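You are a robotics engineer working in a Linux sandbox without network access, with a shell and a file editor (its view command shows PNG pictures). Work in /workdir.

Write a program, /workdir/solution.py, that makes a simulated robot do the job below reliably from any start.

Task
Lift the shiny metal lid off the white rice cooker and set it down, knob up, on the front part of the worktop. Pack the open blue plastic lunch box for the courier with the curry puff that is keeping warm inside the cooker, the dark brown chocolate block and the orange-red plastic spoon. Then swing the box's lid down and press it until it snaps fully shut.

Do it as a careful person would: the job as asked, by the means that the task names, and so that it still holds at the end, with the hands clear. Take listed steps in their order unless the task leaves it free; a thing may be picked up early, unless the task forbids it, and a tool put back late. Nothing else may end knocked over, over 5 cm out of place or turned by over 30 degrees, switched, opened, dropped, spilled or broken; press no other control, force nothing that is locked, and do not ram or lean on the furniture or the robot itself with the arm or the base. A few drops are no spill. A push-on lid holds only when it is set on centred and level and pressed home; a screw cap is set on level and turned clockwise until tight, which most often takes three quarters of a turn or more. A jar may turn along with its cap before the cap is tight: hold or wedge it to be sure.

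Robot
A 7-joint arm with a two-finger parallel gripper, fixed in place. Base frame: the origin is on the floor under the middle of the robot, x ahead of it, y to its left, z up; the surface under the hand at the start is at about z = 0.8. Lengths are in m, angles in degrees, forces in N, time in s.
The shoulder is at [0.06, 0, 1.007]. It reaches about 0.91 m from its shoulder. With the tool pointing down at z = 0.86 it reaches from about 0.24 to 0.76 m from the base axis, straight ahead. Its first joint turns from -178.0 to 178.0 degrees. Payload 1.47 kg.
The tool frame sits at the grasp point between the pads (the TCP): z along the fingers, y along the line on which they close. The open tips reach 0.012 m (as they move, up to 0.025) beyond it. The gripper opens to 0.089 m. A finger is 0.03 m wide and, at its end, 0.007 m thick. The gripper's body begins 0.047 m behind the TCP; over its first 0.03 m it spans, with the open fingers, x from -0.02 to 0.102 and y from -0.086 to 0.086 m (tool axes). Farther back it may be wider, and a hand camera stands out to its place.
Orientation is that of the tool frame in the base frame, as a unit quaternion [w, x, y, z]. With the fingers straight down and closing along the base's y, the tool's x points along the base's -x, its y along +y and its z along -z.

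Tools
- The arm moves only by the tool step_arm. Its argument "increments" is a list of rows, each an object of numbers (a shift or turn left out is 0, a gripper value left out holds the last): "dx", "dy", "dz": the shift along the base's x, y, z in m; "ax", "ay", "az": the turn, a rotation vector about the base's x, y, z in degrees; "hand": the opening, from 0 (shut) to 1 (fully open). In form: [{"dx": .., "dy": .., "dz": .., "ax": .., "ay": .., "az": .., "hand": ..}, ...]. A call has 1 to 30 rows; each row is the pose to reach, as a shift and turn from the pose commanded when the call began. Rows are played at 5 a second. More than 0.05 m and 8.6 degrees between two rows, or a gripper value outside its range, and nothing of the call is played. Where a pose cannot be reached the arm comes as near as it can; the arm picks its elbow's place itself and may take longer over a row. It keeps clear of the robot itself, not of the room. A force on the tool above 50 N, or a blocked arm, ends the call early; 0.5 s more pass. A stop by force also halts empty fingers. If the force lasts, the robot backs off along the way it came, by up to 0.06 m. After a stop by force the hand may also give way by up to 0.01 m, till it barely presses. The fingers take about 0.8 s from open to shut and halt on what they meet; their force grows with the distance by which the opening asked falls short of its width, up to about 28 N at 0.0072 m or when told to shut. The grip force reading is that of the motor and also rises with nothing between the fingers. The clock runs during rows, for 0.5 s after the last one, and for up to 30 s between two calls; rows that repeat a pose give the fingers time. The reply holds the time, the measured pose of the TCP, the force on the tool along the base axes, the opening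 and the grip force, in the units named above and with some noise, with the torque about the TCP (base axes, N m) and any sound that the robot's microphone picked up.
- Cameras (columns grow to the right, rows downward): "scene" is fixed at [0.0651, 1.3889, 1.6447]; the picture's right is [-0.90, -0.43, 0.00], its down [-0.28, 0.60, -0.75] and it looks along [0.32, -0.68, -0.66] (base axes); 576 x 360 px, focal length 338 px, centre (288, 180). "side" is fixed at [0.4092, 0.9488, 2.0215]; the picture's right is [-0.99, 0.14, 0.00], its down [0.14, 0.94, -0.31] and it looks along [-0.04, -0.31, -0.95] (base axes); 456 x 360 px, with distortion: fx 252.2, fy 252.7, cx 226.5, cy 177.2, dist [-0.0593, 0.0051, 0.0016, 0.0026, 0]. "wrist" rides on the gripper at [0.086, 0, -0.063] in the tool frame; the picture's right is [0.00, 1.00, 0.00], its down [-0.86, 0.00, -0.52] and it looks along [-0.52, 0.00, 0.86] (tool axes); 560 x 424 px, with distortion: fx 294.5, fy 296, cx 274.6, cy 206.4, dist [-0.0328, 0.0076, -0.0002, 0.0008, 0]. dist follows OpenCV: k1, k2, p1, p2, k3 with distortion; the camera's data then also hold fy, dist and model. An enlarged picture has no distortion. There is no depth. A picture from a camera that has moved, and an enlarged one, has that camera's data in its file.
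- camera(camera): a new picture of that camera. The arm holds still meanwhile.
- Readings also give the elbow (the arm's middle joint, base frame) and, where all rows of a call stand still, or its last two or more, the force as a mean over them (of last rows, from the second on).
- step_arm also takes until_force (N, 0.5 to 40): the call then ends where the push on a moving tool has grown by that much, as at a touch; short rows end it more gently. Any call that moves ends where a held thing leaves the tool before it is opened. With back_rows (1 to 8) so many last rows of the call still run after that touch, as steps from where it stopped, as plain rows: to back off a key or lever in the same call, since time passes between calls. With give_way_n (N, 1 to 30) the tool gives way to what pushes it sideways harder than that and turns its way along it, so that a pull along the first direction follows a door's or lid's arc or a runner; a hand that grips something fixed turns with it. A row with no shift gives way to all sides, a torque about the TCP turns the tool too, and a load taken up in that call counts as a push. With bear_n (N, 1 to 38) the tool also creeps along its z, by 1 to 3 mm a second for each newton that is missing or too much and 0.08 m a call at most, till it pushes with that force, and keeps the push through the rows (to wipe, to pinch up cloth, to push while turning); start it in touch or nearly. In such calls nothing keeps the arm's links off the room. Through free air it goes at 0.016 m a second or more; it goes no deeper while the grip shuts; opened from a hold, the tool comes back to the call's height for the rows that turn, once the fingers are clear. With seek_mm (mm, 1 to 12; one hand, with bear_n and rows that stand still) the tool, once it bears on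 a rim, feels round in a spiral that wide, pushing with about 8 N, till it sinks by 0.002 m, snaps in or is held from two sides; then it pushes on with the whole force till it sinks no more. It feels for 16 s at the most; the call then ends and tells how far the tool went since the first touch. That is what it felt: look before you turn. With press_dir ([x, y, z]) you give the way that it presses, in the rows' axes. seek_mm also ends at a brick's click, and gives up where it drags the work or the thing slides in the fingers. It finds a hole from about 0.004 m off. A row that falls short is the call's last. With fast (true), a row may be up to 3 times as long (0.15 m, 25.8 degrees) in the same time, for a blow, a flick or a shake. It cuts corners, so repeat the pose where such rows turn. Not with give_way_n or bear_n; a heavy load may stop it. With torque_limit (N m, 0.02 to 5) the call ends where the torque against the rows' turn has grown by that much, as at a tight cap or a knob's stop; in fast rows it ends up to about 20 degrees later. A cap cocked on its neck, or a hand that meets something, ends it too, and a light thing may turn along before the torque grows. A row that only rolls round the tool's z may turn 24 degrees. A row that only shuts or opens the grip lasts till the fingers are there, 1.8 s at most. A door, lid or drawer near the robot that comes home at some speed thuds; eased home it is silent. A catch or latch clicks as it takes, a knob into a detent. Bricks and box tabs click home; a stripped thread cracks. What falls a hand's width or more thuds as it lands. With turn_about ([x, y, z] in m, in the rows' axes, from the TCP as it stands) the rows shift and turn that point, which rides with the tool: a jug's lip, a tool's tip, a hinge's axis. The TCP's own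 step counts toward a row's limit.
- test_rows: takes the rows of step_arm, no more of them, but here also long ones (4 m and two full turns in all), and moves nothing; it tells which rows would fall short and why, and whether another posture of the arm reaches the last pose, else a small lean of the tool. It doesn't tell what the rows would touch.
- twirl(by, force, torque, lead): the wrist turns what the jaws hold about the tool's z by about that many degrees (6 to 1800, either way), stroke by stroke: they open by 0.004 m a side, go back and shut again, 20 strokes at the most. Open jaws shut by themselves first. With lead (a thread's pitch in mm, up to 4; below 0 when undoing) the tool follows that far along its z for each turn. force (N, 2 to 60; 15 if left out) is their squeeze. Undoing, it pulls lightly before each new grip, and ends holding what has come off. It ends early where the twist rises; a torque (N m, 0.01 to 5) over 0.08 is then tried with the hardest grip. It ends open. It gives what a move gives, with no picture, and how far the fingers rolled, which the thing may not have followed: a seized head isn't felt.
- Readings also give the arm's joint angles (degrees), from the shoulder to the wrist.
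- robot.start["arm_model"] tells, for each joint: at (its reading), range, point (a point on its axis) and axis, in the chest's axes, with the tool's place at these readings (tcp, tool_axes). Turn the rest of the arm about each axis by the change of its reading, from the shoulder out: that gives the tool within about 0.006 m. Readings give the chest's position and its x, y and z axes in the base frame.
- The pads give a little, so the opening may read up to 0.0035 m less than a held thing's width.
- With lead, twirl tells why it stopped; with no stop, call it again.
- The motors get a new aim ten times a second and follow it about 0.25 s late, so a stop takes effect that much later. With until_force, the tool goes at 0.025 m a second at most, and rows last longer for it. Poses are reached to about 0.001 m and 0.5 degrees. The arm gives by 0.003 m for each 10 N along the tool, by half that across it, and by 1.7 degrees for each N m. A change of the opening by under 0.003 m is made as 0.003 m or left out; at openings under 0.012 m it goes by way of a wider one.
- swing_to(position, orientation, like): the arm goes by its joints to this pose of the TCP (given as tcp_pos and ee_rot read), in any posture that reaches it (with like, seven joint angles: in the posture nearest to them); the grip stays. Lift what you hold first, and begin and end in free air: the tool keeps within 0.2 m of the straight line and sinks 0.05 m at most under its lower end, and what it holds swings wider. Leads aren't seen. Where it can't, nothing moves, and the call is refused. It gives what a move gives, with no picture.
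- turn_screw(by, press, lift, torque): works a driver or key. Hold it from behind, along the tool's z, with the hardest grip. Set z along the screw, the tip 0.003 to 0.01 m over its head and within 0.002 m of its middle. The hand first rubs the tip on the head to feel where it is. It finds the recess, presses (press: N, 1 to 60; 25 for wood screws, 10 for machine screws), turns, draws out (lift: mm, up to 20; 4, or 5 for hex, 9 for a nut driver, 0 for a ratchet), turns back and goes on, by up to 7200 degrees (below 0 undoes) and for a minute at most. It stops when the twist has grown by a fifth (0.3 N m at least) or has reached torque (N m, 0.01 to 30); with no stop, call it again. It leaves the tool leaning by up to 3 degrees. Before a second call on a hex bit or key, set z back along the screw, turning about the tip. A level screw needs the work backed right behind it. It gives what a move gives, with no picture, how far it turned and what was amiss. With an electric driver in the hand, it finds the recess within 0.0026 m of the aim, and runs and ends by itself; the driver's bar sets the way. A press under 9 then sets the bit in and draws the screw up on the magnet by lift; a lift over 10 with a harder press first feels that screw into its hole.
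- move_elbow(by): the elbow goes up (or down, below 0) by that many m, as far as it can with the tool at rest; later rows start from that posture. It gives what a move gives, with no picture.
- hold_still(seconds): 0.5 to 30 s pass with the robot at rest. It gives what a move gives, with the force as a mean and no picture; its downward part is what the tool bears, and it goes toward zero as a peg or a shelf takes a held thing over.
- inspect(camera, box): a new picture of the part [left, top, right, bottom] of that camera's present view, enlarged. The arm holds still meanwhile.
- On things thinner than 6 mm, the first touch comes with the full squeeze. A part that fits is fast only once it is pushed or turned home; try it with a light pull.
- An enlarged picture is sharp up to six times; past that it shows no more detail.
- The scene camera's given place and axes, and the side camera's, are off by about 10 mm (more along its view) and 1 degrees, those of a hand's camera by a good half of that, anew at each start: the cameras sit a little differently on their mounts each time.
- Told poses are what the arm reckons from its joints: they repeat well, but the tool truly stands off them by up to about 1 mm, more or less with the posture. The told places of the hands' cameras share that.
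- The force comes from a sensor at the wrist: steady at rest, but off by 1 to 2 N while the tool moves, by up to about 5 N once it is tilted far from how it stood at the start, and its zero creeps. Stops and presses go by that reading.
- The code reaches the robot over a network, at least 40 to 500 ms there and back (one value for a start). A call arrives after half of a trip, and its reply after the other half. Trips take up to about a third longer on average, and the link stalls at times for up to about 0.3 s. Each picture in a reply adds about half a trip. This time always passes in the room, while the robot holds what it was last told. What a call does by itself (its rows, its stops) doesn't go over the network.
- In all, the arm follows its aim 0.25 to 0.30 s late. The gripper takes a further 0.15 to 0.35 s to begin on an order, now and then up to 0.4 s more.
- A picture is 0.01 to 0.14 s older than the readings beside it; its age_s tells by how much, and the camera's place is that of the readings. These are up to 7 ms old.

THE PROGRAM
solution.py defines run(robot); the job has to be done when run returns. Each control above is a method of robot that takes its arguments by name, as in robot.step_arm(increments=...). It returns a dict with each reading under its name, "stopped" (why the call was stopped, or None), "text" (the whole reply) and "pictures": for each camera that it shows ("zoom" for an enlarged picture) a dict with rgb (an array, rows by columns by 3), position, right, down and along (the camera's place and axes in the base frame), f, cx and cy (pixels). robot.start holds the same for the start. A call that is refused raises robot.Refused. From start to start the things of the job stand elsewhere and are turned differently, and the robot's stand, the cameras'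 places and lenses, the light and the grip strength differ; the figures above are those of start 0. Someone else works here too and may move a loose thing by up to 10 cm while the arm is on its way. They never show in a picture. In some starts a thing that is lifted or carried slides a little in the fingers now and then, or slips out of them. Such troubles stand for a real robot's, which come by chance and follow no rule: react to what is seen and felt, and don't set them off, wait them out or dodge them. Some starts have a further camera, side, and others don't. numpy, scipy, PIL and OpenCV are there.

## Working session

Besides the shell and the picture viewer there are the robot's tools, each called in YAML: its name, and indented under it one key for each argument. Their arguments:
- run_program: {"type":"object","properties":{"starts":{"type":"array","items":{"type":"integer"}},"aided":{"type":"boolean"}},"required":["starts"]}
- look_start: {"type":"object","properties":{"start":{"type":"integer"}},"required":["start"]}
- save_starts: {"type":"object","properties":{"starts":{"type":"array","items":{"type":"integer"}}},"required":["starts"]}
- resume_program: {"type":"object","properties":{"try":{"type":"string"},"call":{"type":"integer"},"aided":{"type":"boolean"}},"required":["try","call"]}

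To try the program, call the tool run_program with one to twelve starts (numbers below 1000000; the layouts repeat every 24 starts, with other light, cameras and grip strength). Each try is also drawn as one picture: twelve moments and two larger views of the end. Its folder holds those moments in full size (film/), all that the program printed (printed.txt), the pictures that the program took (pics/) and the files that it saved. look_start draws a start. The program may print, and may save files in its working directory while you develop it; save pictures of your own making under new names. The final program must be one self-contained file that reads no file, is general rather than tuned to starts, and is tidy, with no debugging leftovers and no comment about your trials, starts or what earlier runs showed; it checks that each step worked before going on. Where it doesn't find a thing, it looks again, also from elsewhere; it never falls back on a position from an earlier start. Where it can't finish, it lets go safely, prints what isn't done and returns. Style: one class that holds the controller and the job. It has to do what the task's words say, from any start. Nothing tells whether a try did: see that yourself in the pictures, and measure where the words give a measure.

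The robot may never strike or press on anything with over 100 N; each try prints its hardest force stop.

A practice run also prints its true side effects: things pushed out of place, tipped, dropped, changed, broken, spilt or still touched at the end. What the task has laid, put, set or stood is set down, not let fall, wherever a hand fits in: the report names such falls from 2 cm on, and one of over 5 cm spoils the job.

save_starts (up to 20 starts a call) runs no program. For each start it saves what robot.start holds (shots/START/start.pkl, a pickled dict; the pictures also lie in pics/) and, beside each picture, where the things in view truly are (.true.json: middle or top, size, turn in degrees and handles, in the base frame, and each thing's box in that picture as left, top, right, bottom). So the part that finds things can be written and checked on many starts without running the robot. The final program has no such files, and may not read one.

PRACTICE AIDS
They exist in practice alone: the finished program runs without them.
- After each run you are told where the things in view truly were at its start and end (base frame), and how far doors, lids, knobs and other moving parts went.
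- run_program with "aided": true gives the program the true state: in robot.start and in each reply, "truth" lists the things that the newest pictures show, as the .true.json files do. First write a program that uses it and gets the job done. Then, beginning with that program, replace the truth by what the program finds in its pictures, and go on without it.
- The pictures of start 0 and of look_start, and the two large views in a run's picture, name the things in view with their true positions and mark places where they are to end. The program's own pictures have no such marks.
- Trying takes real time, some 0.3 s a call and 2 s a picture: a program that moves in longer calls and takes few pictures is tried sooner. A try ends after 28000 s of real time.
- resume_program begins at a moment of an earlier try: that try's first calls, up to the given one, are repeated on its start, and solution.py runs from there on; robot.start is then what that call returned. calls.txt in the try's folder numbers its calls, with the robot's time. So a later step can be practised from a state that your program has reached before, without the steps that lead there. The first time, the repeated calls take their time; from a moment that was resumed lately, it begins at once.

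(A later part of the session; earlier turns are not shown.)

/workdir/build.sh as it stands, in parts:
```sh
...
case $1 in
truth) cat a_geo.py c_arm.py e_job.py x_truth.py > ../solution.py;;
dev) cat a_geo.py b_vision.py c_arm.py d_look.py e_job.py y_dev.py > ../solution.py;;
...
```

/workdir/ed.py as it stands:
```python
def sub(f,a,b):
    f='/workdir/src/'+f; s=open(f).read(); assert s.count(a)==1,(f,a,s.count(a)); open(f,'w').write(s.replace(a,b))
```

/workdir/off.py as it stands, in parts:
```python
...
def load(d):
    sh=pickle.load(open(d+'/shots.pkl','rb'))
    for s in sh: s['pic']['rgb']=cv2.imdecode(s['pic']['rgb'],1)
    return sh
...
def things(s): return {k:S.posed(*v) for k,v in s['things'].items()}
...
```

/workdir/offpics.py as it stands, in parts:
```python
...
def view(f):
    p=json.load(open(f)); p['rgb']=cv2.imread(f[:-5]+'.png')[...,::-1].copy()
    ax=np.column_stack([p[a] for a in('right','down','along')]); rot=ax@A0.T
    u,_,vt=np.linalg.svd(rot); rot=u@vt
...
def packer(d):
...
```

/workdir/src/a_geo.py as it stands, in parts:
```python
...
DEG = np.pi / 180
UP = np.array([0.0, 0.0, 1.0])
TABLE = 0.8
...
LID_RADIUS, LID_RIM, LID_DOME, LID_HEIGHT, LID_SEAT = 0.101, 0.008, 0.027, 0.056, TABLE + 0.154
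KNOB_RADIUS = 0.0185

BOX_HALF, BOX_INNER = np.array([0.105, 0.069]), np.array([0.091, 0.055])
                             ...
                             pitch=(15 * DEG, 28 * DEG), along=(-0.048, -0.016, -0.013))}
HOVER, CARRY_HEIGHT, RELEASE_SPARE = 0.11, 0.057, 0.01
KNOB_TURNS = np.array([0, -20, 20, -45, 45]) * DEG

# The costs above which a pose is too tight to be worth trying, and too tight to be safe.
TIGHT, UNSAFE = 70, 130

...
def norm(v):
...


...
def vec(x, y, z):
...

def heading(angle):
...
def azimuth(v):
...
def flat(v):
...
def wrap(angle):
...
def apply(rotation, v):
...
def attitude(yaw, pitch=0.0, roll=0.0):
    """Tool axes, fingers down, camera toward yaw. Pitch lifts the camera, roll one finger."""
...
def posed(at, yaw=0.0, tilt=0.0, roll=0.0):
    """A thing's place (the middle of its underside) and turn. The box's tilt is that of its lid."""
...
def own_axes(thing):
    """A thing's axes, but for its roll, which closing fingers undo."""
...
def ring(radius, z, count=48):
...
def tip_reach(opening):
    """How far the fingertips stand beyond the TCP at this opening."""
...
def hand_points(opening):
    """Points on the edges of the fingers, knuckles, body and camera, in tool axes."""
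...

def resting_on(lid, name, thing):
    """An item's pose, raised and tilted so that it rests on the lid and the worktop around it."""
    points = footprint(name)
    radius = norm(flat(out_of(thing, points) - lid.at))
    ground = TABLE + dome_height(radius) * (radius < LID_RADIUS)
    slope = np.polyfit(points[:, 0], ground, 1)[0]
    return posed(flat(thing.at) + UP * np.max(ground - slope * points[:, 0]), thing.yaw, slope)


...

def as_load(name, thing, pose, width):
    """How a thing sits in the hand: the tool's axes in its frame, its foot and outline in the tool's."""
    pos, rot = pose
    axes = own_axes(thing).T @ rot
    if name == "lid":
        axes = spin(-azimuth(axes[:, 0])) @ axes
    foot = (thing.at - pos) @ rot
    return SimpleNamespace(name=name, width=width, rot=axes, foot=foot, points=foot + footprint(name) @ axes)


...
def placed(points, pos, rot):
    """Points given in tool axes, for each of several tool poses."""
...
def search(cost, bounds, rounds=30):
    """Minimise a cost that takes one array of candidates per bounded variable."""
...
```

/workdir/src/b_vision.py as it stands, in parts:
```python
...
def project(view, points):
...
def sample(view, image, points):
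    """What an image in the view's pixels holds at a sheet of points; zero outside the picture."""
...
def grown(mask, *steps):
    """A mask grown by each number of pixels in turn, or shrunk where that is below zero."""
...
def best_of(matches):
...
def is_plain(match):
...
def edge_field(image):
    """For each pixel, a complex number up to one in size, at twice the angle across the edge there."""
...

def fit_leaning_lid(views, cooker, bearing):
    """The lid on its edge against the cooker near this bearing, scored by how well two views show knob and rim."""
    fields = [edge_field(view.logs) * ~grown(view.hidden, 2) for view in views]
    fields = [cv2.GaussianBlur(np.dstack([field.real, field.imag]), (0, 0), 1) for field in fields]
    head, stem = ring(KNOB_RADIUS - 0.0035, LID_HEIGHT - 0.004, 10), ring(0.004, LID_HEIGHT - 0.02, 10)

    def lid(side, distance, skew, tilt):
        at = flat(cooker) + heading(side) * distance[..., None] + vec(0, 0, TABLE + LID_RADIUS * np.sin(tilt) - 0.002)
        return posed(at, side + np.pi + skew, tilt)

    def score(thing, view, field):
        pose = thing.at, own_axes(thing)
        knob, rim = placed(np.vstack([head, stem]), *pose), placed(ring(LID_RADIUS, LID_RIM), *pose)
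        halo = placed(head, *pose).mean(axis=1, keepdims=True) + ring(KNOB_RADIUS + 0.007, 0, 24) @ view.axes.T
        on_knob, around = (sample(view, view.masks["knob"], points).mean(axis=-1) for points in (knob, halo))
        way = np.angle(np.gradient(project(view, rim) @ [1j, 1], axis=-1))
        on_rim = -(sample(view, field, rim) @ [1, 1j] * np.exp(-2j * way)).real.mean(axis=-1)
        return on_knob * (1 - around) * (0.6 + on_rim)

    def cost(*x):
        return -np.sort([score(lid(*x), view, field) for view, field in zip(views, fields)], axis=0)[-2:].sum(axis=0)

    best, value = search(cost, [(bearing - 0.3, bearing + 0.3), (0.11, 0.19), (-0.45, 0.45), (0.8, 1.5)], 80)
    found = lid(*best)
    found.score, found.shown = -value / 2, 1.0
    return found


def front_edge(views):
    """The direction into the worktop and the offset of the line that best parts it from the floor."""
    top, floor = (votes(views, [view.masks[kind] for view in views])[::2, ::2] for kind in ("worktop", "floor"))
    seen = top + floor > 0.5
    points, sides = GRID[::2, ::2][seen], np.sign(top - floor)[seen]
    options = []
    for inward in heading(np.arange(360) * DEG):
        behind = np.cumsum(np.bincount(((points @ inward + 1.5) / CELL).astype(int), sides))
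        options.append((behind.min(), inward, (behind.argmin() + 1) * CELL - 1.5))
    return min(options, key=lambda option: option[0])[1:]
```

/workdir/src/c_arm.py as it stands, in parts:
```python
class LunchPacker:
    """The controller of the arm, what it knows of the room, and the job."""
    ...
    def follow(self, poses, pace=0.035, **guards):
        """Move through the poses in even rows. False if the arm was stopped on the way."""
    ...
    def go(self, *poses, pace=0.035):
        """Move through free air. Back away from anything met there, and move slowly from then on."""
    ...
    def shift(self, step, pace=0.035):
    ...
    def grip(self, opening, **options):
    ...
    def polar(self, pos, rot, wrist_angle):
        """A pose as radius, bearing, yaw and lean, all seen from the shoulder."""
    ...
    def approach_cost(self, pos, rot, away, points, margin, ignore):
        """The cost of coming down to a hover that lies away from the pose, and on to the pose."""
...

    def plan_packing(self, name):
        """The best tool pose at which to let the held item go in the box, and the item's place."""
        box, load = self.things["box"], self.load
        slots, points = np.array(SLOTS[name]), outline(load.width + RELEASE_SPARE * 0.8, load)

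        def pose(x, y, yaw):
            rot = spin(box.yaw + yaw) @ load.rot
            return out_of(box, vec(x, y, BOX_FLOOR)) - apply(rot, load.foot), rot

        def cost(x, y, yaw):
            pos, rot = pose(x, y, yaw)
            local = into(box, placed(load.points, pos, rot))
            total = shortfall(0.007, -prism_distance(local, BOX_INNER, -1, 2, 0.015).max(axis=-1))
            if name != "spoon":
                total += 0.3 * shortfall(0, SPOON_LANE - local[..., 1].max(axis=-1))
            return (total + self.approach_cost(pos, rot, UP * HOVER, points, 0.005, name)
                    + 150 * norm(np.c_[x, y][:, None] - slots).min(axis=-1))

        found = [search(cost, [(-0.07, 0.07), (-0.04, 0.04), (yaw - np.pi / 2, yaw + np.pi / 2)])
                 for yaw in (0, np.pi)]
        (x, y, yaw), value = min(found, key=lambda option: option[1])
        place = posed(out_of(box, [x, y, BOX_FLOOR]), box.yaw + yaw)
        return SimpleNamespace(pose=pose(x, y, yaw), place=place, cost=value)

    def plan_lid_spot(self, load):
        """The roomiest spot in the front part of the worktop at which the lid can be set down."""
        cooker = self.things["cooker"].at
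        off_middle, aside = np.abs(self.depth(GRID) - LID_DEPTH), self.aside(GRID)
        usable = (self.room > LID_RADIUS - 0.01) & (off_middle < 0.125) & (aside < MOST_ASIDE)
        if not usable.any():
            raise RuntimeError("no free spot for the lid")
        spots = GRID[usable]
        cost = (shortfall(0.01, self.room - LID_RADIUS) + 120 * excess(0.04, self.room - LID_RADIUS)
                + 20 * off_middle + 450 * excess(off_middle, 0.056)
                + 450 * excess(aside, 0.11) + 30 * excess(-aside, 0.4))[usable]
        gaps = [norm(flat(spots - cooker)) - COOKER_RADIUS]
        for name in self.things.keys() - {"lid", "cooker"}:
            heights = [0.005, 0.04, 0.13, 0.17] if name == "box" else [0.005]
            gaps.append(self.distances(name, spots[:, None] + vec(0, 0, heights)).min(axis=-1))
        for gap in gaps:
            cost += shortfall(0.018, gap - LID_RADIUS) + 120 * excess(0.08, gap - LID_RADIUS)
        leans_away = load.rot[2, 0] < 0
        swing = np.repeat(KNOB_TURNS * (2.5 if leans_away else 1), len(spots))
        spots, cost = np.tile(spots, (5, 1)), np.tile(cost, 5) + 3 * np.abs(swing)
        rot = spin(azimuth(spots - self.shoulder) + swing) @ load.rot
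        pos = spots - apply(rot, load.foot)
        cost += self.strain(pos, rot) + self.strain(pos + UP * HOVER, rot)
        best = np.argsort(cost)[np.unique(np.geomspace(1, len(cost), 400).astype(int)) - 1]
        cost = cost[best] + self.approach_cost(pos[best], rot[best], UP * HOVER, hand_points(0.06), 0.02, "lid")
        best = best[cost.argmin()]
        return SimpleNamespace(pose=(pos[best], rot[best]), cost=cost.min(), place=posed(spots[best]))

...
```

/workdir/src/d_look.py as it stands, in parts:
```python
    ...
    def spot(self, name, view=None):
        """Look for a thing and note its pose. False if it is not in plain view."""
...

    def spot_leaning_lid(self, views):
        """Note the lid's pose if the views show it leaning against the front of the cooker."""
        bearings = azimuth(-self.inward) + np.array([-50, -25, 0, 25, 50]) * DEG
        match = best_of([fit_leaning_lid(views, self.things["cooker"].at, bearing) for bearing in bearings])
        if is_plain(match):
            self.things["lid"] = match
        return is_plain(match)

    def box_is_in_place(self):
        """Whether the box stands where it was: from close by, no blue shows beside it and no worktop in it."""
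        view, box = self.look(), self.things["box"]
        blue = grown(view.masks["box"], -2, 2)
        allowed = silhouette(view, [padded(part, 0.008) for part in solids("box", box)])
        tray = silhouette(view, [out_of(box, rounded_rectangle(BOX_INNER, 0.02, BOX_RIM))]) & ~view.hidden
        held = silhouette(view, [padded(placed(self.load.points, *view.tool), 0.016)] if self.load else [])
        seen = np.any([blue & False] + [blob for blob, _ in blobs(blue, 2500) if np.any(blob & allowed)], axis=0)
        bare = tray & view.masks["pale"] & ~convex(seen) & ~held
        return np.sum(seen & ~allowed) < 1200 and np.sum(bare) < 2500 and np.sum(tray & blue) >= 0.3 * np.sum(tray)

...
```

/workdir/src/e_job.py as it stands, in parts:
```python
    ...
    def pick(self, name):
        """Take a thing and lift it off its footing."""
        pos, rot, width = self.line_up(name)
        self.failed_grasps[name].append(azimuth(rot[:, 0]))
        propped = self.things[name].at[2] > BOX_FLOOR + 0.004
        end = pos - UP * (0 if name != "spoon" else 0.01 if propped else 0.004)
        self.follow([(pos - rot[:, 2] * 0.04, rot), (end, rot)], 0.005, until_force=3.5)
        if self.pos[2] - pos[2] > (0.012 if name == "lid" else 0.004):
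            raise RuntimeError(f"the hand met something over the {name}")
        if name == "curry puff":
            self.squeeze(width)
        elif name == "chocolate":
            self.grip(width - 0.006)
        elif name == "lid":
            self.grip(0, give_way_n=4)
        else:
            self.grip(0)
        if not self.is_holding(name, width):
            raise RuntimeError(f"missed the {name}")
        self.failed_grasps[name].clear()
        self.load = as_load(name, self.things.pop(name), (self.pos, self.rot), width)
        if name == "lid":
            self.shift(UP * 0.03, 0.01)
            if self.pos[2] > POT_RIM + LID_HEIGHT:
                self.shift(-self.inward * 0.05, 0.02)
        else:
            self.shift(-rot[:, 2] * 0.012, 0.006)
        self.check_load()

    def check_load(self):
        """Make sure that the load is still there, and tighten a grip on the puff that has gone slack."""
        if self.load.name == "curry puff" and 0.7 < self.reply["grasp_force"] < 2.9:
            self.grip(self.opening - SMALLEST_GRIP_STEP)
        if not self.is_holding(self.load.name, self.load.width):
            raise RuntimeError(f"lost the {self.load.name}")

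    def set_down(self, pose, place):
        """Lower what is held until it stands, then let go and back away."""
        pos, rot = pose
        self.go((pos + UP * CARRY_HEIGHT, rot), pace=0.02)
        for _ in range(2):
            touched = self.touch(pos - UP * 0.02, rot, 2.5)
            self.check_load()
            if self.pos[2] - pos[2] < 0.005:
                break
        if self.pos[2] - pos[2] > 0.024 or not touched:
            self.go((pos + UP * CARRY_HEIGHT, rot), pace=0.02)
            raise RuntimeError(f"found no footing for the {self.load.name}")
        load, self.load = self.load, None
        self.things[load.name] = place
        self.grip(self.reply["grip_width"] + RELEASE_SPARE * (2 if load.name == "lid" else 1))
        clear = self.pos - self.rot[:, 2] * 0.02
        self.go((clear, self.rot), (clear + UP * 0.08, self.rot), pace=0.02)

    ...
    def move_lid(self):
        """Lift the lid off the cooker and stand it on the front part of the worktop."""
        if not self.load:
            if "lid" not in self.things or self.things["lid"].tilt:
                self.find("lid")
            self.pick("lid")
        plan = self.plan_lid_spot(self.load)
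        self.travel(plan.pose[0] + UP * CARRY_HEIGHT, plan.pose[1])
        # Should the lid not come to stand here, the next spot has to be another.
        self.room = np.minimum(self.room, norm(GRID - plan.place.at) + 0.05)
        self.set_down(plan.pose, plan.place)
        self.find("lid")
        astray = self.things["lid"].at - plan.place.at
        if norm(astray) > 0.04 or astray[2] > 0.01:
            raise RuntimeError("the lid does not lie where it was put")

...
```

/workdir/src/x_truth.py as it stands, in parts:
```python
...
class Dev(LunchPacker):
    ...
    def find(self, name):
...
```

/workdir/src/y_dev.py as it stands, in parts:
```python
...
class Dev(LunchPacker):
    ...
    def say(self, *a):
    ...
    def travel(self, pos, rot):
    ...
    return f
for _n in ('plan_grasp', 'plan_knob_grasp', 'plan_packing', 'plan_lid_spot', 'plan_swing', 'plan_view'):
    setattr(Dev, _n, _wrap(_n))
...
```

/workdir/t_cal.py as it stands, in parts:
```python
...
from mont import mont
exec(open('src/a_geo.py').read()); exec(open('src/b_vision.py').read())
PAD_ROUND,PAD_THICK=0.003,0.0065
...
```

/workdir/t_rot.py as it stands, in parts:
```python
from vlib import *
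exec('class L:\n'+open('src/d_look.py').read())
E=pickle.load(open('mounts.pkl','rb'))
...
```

```bash
cd /workdir && python3 - <<'E'
from ed import sub
import re
sub('a_geo.py','''KNOB_RADIUS = 0.0185
''','''KNOB_RADIUS, LID_BASE_RADIUS, LID_OVERTURNED = 0.0185, 0.087, 151 * DEG
''')
sub('a_geo.py','''HOVER, CARRY_HEIGHT, RELEASE_SPARE = 0.11, 0.057, 0.01
''','''HOVER, CARRY_HEIGHT, RELEASE_SPARE = 0.11, 0.057, 0.01

# An overturned lid is pinched at its rim: the width there, the opening, the depth, and the tilt at which it is let go.
PINCH = SimpleNamespace(width=0.018, opening=0.07, depth=0.034, tilt=35 * DEG)
''')
sub('a_geo.py','''def resting_on(lid''','''def tipped_lid(place, yaw, tilt):
    """The lid's pose over a place when it touches the worktop at this tilt."""
    circles = (LID_BASE_RADIUS, 0), (LID_RADIUS, LID_RIM), (KNOB_RADIUS, LID_HEIGHT)
    rise = np.max([radius * np.sin(tilt) - height * np.cos(tilt) for radius, height in circles], axis=0)
    return posed(flat(place) + vec(0, 0, TABLE + rise), yaw, tilt)


def resting_on(lid''')
sub('a_geo.py','''def as_load(name''','''def pinch_pose(lid, side, around=0.0, steeper=0.0, swing=0.0):
    """The tool pose that pinches the lid's rim this far around from its top, with the camera to one side."""
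    axes = own_axes(lid)
    rot = axes @ attitude(around + side * np.pi / 2, swing, side * (np.pi / 2 + steeper))
    middle = apply(axes, heading(around) * (LID_RADIUS - PINCH.depth / 2) + UP * LID_RIM)
    return lid.at + middle + rot[..., 2] * (PINCH.depth / 2 - tip_reach(PINCH.width)), rot


def pinched_lid(side, swing):
    """How a pinched lid sits in the hand, for standing it on its edge so that it sinks knob up onto a spot."""
    lid = tipped_lid(vec(LID_RADIUS * (1 - np.cos(PINCH.tilt)), 0, 0), np.pi, PINCH.tilt)
    pos, rot = pinch_pose(lid, side, swing=swing)
    rim = placed(ring(LID_RADIUS, LID_RIM, 40), lid.at, own_axes(lid))
    return SimpleNamespace(name="lid", width=PINCH.width, rot=rot, foot=(UP * TABLE - pos) @ rot,
                           points=(rim - pos) @ rot)


def as_load(name''')
s=open('src/b_vision.py').read()
a=s.index('def fit_leaning_lid')
s=s[:a]+'''def fit_tipped_lid(views, near, reach, yaws, tilts):
    """The lid near a place within these yaws and tilts, scored by how well two views show its rim and knob or base."""
    fields = [edge_field(view.logs) * ~grown(view.hidden, 2) for view in views]
    fields = [cv2.GaussianBlur(np.dstack([field.real, field.imag]), (0, 0), 1) for field in fields]
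    head, stem = ring(KNOB_RADIUS - 0.0035, LID_HEIGHT - 0.004, 10), ring(0.004, LID_HEIGHT - 0.02, 10)

    def score(lid, view, field):
        def share(mask, points, offsets=0):
            return sample(view, mask, placed(points, lid.at, own_axes(lid)) + offsets).mean(axis=-1)

        def edge(points):
            curve = placed(points, lid.at, own_axes(lid))
            way = np.angle(np.gradient(project(view, curve) @ [1j, 1], axis=-1))
            return -(sample(view, field, curve) @ [1, 1j] * np.exp(-2j * way)).real.mean(axis=-1)

        rim, base = ring(LID_RADIUS, LID_RIM), ring(LID_BASE_RADIUS, 0)
        if tilts[0] > np.pi / 2:
            return 0.22 * share(~view.masks["worktop"] & ~view.hidden, base) + 0.54 * (edge(rim) + edge(base))
        halo = share(view.masks["knob"], head.mean(axis=0)[None], ring(KNOB_RADIUS + 0.007, 0, 24) @ view.axes.T)
        return share(view.masks["knob"], np.vstack([head, stem])) * (1 - halo) * (0.54 + 0.9 * edge(rim))

    def pose(x, y, yaw, tilt):
        return tipped_lid(near + vec(x, y, 0), yaw, tilt)

    def cost(*x):
        return -np.sort([score(pose(*x), view, field) for view, field in zip(views, fields)], axis=0)[-2:].mean(axis=0)

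    best, value = search(cost, [(-reach, reach), (-reach, reach), yaws, tilts], 60)
    return SimpleNamespace(**vars(pose(*best)), score=-value, shown=1.0)
'''
open('src/b_vision.py','w').write(s)
s=open('src/d_look.py').read()
a=s.index('    def spot_leaning_lid'); b=s.index('    def box_is_in_place')
s=s[:a]+'''    def spot_tipped_lid(self, views):
        """Note the lid's pose if the views show it propped against the cooker, or overturned in front of it."""
        cooker, overturned = self.things["cooker"].at, LID_OVERTURNED + np.array([-2, 2]) * DEG
        propped, rough = [], []
        for yaw in azimuth(self.inward) + np.array([-50, -25, 0, 25, 50]) * DEG:
            propped += [fit_tipped_lid(views, cooker - heading(yaw) * distance, 0.045, (yaw - 0.6, yaw + 0.6), tilts)
                        for distance, tilts in ((0.14, (0.8, 1.5)), (0.21, (0.2, 0.8)))]
            rough += [fit_tipped_lid(views, cooker - heading(yaw) * distance, 0.09, (-np.pi, np.pi), overturned)
                      for distance in (0.25, 0.4)]
        match = best_of(propped + [fit_tipped_lid(views, best_of(rough).at, 0.03, (yaw, yaw + np.pi / 2), overturned)
                                   for yaw in np.arange(4) * np.pi / 2])
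        if is_plain(match):
            self.things["lid"] = match
        return is_plain(match)

'''+s[b:]
s=s.replace('spot_leaning_lid','spot_tipped_lid')
open('src/d_look.py','w').write(s)
sub('c_arm.py','''    def plan_packing(self''','''    def plan_pinch(self):
        """The best tool pose at which to pinch the rim of the overturned lid, and how it will sit in the hand."""
        lid, points = self.things["lid"], hand_points(PINCH.opening)
        options = []
        for side in (1, -1):
            def cost(around, steeper, swing, side=side):
                pos, rot = pinch_pose(lid, side, around, steeper, swing)
                return (self.approach_cost(pos, rot, -rot[..., 2] * HOVER, points, 0.012, "lid")
                        + 20 * (around ** 2 + swing ** 2) + 40 * steeper ** 2)

            best, value = search(cost, [(-0.8, 0.8), (0.15, 0.8), (-0.5, 0.5)])
            options.append(SimpleNamespace(pose=pinch_pose(lid, side, *best), load=pinched_lid(side, best[2]),
                                           cost=value, x=best))
        return min(options, key=lambda option: option.cost)

    def plan_packing(self''')
sub('c_arm.py','load.rot[2, 0] < 0\n','load.rot[2, 0] < 0 or load.width == PINCH.width\n')
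E
./build.sh final; cat > t_pinch.py <<'E'
import numpy as np,pickle,off,solution as S
from solution import *
for d in ['053_start181','048_start170','048_start171','048_start173','048_start174','048_start177','050_start167','050_start168','050_start169','050_start173']:
    l=off.packer('runs/'+d,False); l.things=off.things(l.sh[10]); l.open_end=np.cross(UP,l.inward)
    l.things['lid']=m=pickle.load(open(f'v/tip_{d}.pkl','rb'))
    p=l.plan_pinch(); pos,rot=p.pose; del l.things['lid']
    sp=l.plan_lid_spot(p.load)
    pol=lambda pose:np.round(l.polar(*pose,0)/[0.01,DEG,DEG,DEG,DEG])
    print(d,'raised side rel. to radial',round(wrap(m.yaw+np.pi-azimuth(m.at-l.shoulder))/DEG),'cost %.0f'%p.cost,np.round(p.x/DEG),pol(p.pose),'| spot %.0f'%sp.cost,pol(sp.pose),np.round(sp.pose[0],3))
E
python3 t_pinch.py
```

```text
053_start181 raised side rel. to radial 20 cost 11 [-29.  12.  26.] [ 50.  44. -46. -62.  16.] | spot 4 [ 69.  63. -50.  23. -54.] [0.37  0.622 0.91 ]
048_start170 raised side rel. to radial 12 cost 24 [-6. 42. -9.] [ 38.  20. 105. -17.  17.] | spot 15 [ 78.  70.  85. -11. -54.] [0.331 0.736 0.911]
048_start171 raised side rel. to radial -72 cost 12 [ 7. 31.  5.] [49. -9. 21. 33.  4.] | spot 8 [ 52.   8.  38. -41. -37.] [0.574 0.068 0.911]
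048_start173 raised side rel. to radial 143 cost 1 [ 5.  9. -1.] [ 52.  33.  43. -40. -32.] | spot 19 [ 74.  62. -36.  45. -32.] [0.412 0.652 0.911]
048_start174 raised side rel. to radial 178 cost 3 [ 14.   9. -10.] [ 38. -12.  71. -31. -45.] | spot 10 [ 48.  50. -30.  51. -22.] [0.365 0.37  0.911]
048_start177 raised side rel. to radial -178 cost 4 [-14.  11. -12.] [ 36.  25. -68.  35. -41.] | spot 12 [ 81.  70.  83. -14. -54.] [0.34  0.757 0.911]
050_start167 raised side rel. to radial -78 cost 17 [ 21.  33. -14.] [  48.   28. -177.   31.  -22.] | spot 9 [ 49.  44. -28.  53. -18.] [0.41  0.344 0.911]
050_start168 raised side rel. to radial 174 cost 1 [ 7.  9. -7.] [ 58.  56.  75. -22. -48.] | spot 18 [ 63.  50. -33.  49. -26.] [0.463 0.479 0.911]
050_start169 raised side rel. to radial -39 cost 3 [ 15.   9. -11.] [  43.   22. -135.   50.   27.] | spot 12 [ 54.  93. -30.  52. -21.] [0.035 0.538 0.911]
050_start173 raised side rel. to radial 156 cost 10 [38.  9. -0.] [ 53.  31.  33. -58. -11.] | spot 18 [ 74.  61. -37.  44. -33.] [0.421 0.642 0.911]
```

```bash
cd /workdir && python3 - <<'E'
from ed import sub
sub('e_job.py','''        self.load = as_load(name, self.things.pop(name), (self.pos, self.rot), width)
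        if name == "lid":
            self.shift(UP * 0.03, 0.01)
''','''        thing = self.things.pop(name)
        self.load = as_load(name, thing, (self.pos, self.rot), width)
        if name == "lid":
            self.shift(UP * 0.03 + flat(own_axes(thing)[:, 2]) * 0.04, 0.01)
''')
sub('e_job.py','''    def check_load(self):''','''    def pinch_lid(self):
        """Take the overturned lid by its raised rim and lift it."""
        plan = self.plan_pinch()
        if plan.cost > UNSAFE:
            raise RuntimeError("cannot get at the lid's rim")
        pos, rot = plan.pose
        self.travel(pos - rot[:, 2] * HOVER, rot)
        self.grip(PINCH.opening)
        self.follow([(pos, rot)], 0.005, until_force=3.5)
        if norm(self.pos - pos) > 0.01:
            raise RuntimeError("the hand met something over the lid")
        self.grip(0, give_way_n=4)
        self.load = plan.load
        del self.things["lid"]
        self.shift(UP * 0.1, 0.01)
        self.check_load()

    def check_load(self):''')
sub('e_job.py','''        clear = self.pos - self.rot[:, 2] * 0.02
''','''        clear = self.pos - self.rot[:, 2] * (0.06 if load.width == PINCH.width else 0.02)
''')
sub('e_job.py','''            self.pick("lid")
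        plan = self.plan_lid_spot(self.load)
        self.travel(plan.pose[0] + UP * CARRY_HEIGHT, plan.pose[1])
''','''            if self.things["lid"].tilt > np.pi / 2:
                self.pinch_lid()
            else:
                self.pick("lid")
        plan = self.plan_lid_spot(self.load)
        self.travel(plan.pose[0] + UP * CARRY_HEIGHT, plan.pose[1])
        if self.load.width == PINCH.width:
            self.set_down(plan.pose, plan.place)
            self.find("lid")
            return self.move_lid()
''')
E
sed -i "s/for _n in ('plan_grasp', /for _n in ('plan_pinch', 'plan_grasp', /" src/y_dev.py
cat >> src/y_dev.py <<'E'
def _tipped(self, views):
    t = time.process_time(); ok = LunchPacker.spot_tipped_lid(self, views); m = self.things.get('lid')
    self.say('TIPPED', ok and (np.round(m.at, 3), round(m.yaw / DEG), round(m.tilt / DEG), round(m.score, 2)), f'{time.process_time() - t:.1f}s'); return ok
Dev.spot_tipped_lid = _tipped
E
python3 mkstate.py runs/053_start181
```

```text
Traceback (most recent call last):
  File "/workdir/mkstate.py", line 5, in <module>
    d=sys.argv[1]; l=O.packer(d)
                     ~~~~~~~~^^^
  File "/workdir/offpics.py", line 12, in packer
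    l=S.LunchPacker(off.R); l.views=l.calibrate(vs[:6]); l.inward,l.edge=S.front_edge(l.views); l.all=vs
                                                                         ^^^^^^^^^^^^
AttributeError: module 'solution' has no attribute 'front_edge'
```

resume_program:
  try: "runs/053_start181"
  call: 30

```text
start 181: the program crashed; ended at 69 s after 0 calls; force stops 0; side effects: rice lid was dropped, not set down; rice cooker lid was let fall 19 cm into its place; picture: runs/059_start181/film.png
truly, at the start (base frame, m): rice cooker lid middle [0.69, 0.295, 0.982], turned -135.0 degrees; worktop top [0.4, 0.63, 0.8], turned 180.0 degrees; lunch box top [0.284, 0.119, 0.804], turned -83.0 degrees; chocolate block middle [0.244, 0.491, 0.81], turned 94.0 degrees; soup spoon middle [0.265, 0.382, 0.803], turned 131.0 degrees; lunch box lid middle [0.395, 0.132, 0.91], turned to 105.0 degrees (shut 0.0, open 105.0); mixer whisk middle [0.547, 0.05, 1.078], turned to -0.0 degrees (shut 0.0, open 360.0); dispenser tap middle [0.402, -0.19, 1.231], turned to 0.0 degrees (shut 0.0, open 60.0); lunch box middle [0.284, 0.119, 0.821], turned -83.0 degrees
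truly, at the end (base frame, m): rice cooker lid middle [0.424, 0.273, 0.832], turned -9.0 degrees; worktop top [0.4, 0.63, 0.8], turned 180.0 degrees; curry puff middle [0.69, 0.286, 0.853], turned -180.0 degrees; lunch box top [0.28, 0.115, 0.804], turned -81.0 degrees; chocolate block middle [0.244, 0.491, 0.81], turned 94.0 degrees; soup spoon middle [0.265, 0.382, 0.803], turned 131.0 degrees; lunch box lid middle [0.39, 0.132, 0.91], turned to 105.0 degrees (shut 0.0, open 105.0); mixer whisk middle [0.547, 0.05, 1.078], turned to -0.0 degrees (shut 0.0, open 360.0); rice cooker pot middle [0.69, 0.295, 0.899], turned -135.0 degrees; cook lever middle [0.598, 0.387, 0.871], turned to -0.0 degrees (shut 0.0, open 16.0); rice cooker middle [0.687, 0.298, 0.875], turned -135.0 degrees; mixer head middle [0.729, 0.05, 1.142], turned to 52.0 degrees (shut 0.0, open 52.0); rice cooker cord middle [0.686, 0.179, 0.812]; garlic powder jar middle [0.83, 0.253, 1.097], turned -117.0 degrees; baking soda jar middle [0.835, 0.197, 1.085], turned -125.0 degrees; coriander seed jar middle [0.83, 0.305, 1.122], turned -113.0 degrees
truly, parts that move: lunch box lid turns from 0 (shut) to 105 (open) degrees: 105 at the start, 105 to 105 on the way, 105 at the end; mixer whisk turns from 0 (shut) to 360 (open) degrees: -0 at the start, -0 to -0 on the way, -0 at the end; dispenser tap turns from 0 (shut) to 60 (open) degrees: 0 at the start, 0 to 0 on the way, 0 at the end; mixer head turns from 0 (shut) to 52 (open) degrees: 52 at the start, 52 to 52 on the way, 52 at the end; cook lever turns from 0 (shut) to 16 (open) degrees: -0 at the start, -0 to -0 on the way, -0 at the end
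Traceback (most recent call last):
  File "solution.py", line 1737, in run
    Dev(robot).run()
    ~~~^^^^^^^
  File "solution.py", line 1681, in __init__
    super().__init__(robot)
    ~~~~~~~~~~~~~~~~^^^^^^^
  File "solution.py", line 760, in __init__
    camera = robot.start["pictures"]["wrist"]
             ~~~~~~~~~~~~~~~~~~~~~~~^^^^^^^^^
KeyError: 'wrist'
```

```bash
cd /workdir && cat > lg.sh <<'E'
#!/bin/bash
# usage: lg.sh NNN [lines] -> log from the first TIPPED on
sed -n '/TIPPED/,$p' runs/$1*/log.txt | grep -v "^TRAVEL\|plan_view\|^PIC" | cut -c1-150 | head -${2:-40}
E
chmod +x lg.sh; ./lg.sh 059 50
```

```text
(no output)
```

```bash
cd /workdir && python3 - <<'E'
s=open('src_lean/b_vision.py').read()
tail=s[s.index('def front_edge'):]
print(tail.count('def '))
open('src/b_vision.py','a').write('\n\n'+tail)
E
python3 mkstate.py runs/053_start181
```

```text
1
{'box': array([0.283, 0.119, 0.8  ]), 'cooker': array([0.69 , 0.296, 0.954]), 'chocolate': array([0.242, 0.492, 0.8  ]), 'spoon': array([0.266, 0.383, 0.8  ])}
```

resume_program:
  try: "runs/053_start181"
  call: 30

```text
start 181: the program ran to its end; ended at 263 s after 70 calls; force stops 0; side effects: rice cooker lid was let fall 4 cm into its place; picture: runs/060_start181/film.png
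truly, at the start (base frame, m): rice cooker lid middle [0.69, 0.295, 0.982], turned -135.0 degrees; worktop top [0.4, 0.63, 0.8], turned 180.0 degrees; lunch box top [0.284, 0.119, 0.804], turned -83.0 degrees; chocolate block middle [0.244, 0.491, 0.81], turned 94.0 degrees; soup spoon middle [0.265, 0.382, 0.803], turned 131.0 degrees; lunch box lid middle [0.395, 0.132, 0.91], turned to 105.0 degrees (shut 0.0, open 105.0); mixer whisk middle [0.547, 0.05, 1.078], turned to -0.0 degrees (shut 0.0, open 360.0); dispenser tap middle [0.402, -0.19, 1.231], turned to 0.0 degrees (shut 0.0, open 60.0); lunch box middle [0.284, 0.119, 0.821], turned -83.0 degrees
truly, at the end (base frame, m): rice cooker lid middle [0.35, 0.669, 0.828], turned -64.0 degrees; worktop top [0.4, 0.63, 0.8], turned 180.0 degrees; curry puff middle [0.69, 0.286, 0.853], turned -180.0 degrees; lunch box top [0.268, 0.096, 0.804], turned -80.0 degrees; chocolate block middle [0.244, 0.491, 0.81], turned 94.0 degrees; soup spoon middle [0.265, 0.382, 0.803], turned 131.0 degrees; lunch box lid middle [0.378, 0.116, 0.91], turned to 105.0 degrees (shut 0.0, open 105.0); mango middle [0.62, 0.677, 0.888], turned -160.0 degrees; mango middle [0.587, 0.729, 0.842], turned -92.0 degrees; mango middle [0.629, 0.634, 0.837], turned 165.0 degrees; blue basin middle [0.625, 0.705, 0.849], turned 180.0 degrees; cook lever middle [0.598, 0.387, 0.871], turned to -0.0 degrees (shut 0.0, open 16.0); mango middle [0.661, 0.738, 0.842], turned -83.0 degrees; canister lid middle [0.735, 0.49, 1.045], turned 180.0 degrees
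truly, parts that move: lunch box lid turns from 0 (shut) to 105 (open) degrees: 105 at the start, 105 to 105 on the way, 105 at the end; mixer whisk turns from 0 (shut) to 360 (open) degrees: -0 at the start, -0 to -0 on the way, -0 at the end; dispenser tap turns from 0 (shut) to 60 (open) degrees: 0 at the start, 0 to 0 on the way, 0 at the end; cook lever turns from 0 (shut) to 16 (open) degrees: -0 at the start, -0 to -0 on the way, -0 at the end; mixer head turns from 0 (shut) to 52 (open) degrees: 52 at the start, 52 to 52 on the way, 52 at the end; pot cupboard left door turns from 0 (shut) to 92 (open) degrees: 0 at the start, 0 to 0 on the way, 0 at the end
move_lid: stopped in row 5: the held thing left the tool; the commanded pose is now the measured one
lid done
```

```bash
cd /workdir && ./lg.sh 060 50
```

```text
TIPPED (array([0.416, 0.262, 0.858]), 236, 151, np.float64(0.91)) 11.8s
PLAN plan_pinch cost 10.9 [0.417 0.347 0.89 ] r 0.50 yaw,lean [134. -62.  16.] 3.0s
  t135 [0.3382, 0.4435, 0.9686] F [0.3, -0.6, -0.2] w 0.0888 0.0 [57, 19, 15, 94, -33, 83, -43] 
  t139 [0.3668, 0.4326, 0.9383] F [0.5, -1.0, -0.5] w 0.0888 0.0 [67, 49, 12, 64, -50, 117, -100] 
  t140 [0.3677, 0.433, 0.9379] F [0.5, -1.0, -0.5] w 0.0888 0.1 [73, 49, 1, 64, -45, 114, -103] 
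  t143 [0.3679, 0.4333, 0.9384] F [0.6, -1.1, -0.4] w 0.0696 0.1 [73, 49, 1, 64, -45, 114, -103] 
  t148 [0.4146, 0.3512, 0.8926] F [0.6, -0.7, -0.4] w 0.0696 0.1 [66, 38, 0, 89, -47, 99, -98] 
  t150 [0.4164, 0.3468, 0.8899] F [0.6, -1.1, -0.5] w 0.0696 0.1 [65, 38, 0, 90, -47, 98, -97] 
  t153 [0.4164, 0.3469, 0.8901] F [0.3, -1.0, -0.4] w 0.0211 27.9 [65, 38, 0, 90, -47, 98, -97] 
  t156 [0.4171, 0.3476, 0.9896] F [0.9, -0.4, -2.2] w 0.0205 27.9 [66, 31, 1, 86, -48, 106, -105] 
PLAN plan_lid_spot cost 1.1 [0.326 0.624 0.91 ] r 0.68 yaw,lean [ 76. -30. -51.] 0.5s
  t161 [0.3896, 0.4922, 1.0464] F [0.4, -0.8, -1.7] w 0.0205 28.0 [67, 15, 5, 96, -53, 71, -67] 
  t164 [0.3262, 0.624, 0.9669] F [0.8, -0.4, -1.3] w 0.0201 28.3 [71, 21, 0, 105, -89, 29, 3] 
  t165 [0.3265, 0.6241, 0.9681] F [0.6, -0.6, -1.6] w 0.0201 27.6 [72, 20, 0, 105, -90, 29, 4] 
  t168 [0.3262, 0.6237, 0.929] F [0.4, -0.2, -1.6] w 0.0201 28.1 [72, 24, 0, 106, -96, 30, 11] stopped in row 10: touch
  t170 [0.3264, 0.6232, 0.9261] F [0.5, -0.3, -1.6] w 0.0201 27.8 [72, 24, 0, 106, -97, 30, 12] stopped in row 3: touch
  t172 [0.3263, 0.6233, 0.9269] F [0.6, -0.4, -0.6] w 0.0403 0.1 [72, 24, 0, 106, -97, 29, 12] 
  t175 [0.2847, 0.5933, 1.0381] F [0.6, -0.2, -0.2] w 0.0403 0.0 [72, 7, 3, 113, -80, 33, -5] 
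  t177 [0.2848, 0.5932, 1.0376] F [0.3, -0.4, -0.3] w 0.0888 0.1 [72, 7, 3, 113, -80, 33, -5] 
  t182 [0.3074, 0.6061, 1.038] F [1.0, -1.0, -0.2] w 0.0888 0.1 [63, 13, 7, 100, -28, 37, -9] 
  t184 [0.3239, 0.6165, 1.0429] F [0.5, -0.6, 0.0] w 0.0888 0.2 [59, 24, 9, 78, -5, 59, 3] 
SEEN lid [0.351 0.696 0.8  ] 0 0 score 1.08 shown 1.00 MOVED d 26 0.7s
PLAN plan_lid_spot cost 1.1 [0.349 0.667 0.856] r 0.73 yaw,lean [ -0.  -0. -20.] 0.5s
PLAN plan_lid_spot cost 2.3 [0.35  0.689 0.857] r 0.75 yaw,lean [ 20.  12. -32.] 0.5s
PLAN plan_lid_spot cost 3.2 [0.44  0.485 0.854] r 0.62 yaw,lean [ 0. -0. -6.] 0.5s
PLAN plan_knob_grasp cost 1.1 [0.35  0.693 0.856] r 0.75 yaw,lean [  0.   0. -20.] 1.5s
  t190 [0.3354, 0.6583, 0.9599] F [0.8, -0.1, 0.0] w 0.0888 0.1 [62, 34, 7, 76, -5, 48, 3] 
  t193 [0.3355, 0.6583, 0.96] F [1.0, -0.2, 0.1] w 0.0709 0.0 [62, 34, 7, 76, -5, 48, 3] 
SEEN lid [0.351 0.697 0.8  ] 0 0 score 1.09 shown 1.00  d 1 0.7s
  t198 [0.343, 0.6763, 0.9087] F [1.0, -0.3, 0.1] w 0.0709 0.1 [62, 42, 6, 73, -6, 45, 3] 
SEEN lid [0.351 0.697 0.8  ] 0 0 score 1.05 shown 1.00  d 0 0.8s
  t203 [0.3493, 0.6944, 0.8563] F [0.7, -0.1, 0.1] w 0.0709 0.1 [63, 50, 6, 68, -6, 42, 3] 
  t205 [0.3496, 0.6942, 0.8563] F [0.7, 0.5, 0.1] w 0.0356 27.5 [63, 50, 6, 68, -6, 41, 3] 
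  t207 [0.35, 0.6947, 0.8855] F [0.7, -0.4, -1.5] w 0.0356 27.4 [62, 48, 7, 66, -6, 45, 3] 
PLAN plan_lid_spot cost 1.1 [0.349 0.667 0.856] r 0.73 yaw,lean [  0.   0. -20.] 0.5s
  t210 [0.3481, 0.6667, 0.914] F [0.5, -0.5, -0.1] w 0.0 21.3 [61, 39, 7, 76, -6, 43, 3] stopped in row 5: the held thing left the tool
RECOVER RuntimeError: stopped in row 5: the held thing left the tool; the commanded pose is now the measured one
  t212 [0.3481, 0.6667, 0.914] F [0.2, -0.3, -0.3] w 0.0 21.4 [61, 39, 7, 76, -6, 44, 3] 
  t214 [0.3456, 0.6607, 0.9302] F [1.1, -0.3, 0.0] w 0.0 22.1 [61, 37, 7, 77, -6, 45, 3] 
  t216 [0.3456, 0.6608, 0.9301] F [1.0, -0.5, 0.1] w 0.0884 0.0 [61, 37, 7, 77, -6, 45, 3] 
  t220 [0.3229, 0.6133, 1.043] F [0.7, -0.2, 0.0] w 0.0884 0.2 [59, 23, 9, 80, -5, 57, 2] 
SEEN lid [0.35  0.688 0.8  ] 0 0 score 1.09 shown 1.00 None 0.5s
PLAN plan_lid_spot cost 1.1 [0.349 0.667 0.856] r 0.73 yaw,lean [ -0.  -0. -20.] 0.5s
PLAN plan_lid_spot cost 2.3 [0.35  0.689 0.857] r 0.75 yaw,lean [ 20.  12. -32.] 0.5s
PLAN plan_lid_spot cost 3.2 [0.44  0.485 0.854] r 0.62 yaw,lean [ 0. -0. -6.] 0.5s
PLAN plan_knob_grasp cost 1.1 [0.349 0.685 0.856] r 0.74 yaw,lean [  0.   0. -20.] 1.5s
  t226 [0.3343, 0.6505, 0.9599] F [0.4, -0.1, -0.3] w 0.0884 0.2 [60, 33, 9, 78, -7, 48, 3] 
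  t228 [0.334, 0.6506, 0.96] F [0.6, -0.1, -0.2] w 0.0703 0.1 [60, 33, 9, 78, -7, 48, 3] 
SEEN lid [0.35  0.689 0.8  ] 0 0 score 1.07 shown 1.00  d 1 0.7s
  t232 [0.3416, 0.6685, 0.9089] F [0.7, -0.1, 0.1] w 0.0703 0.0 [61, 40, 8, 76, -7, 43, 4] 
```

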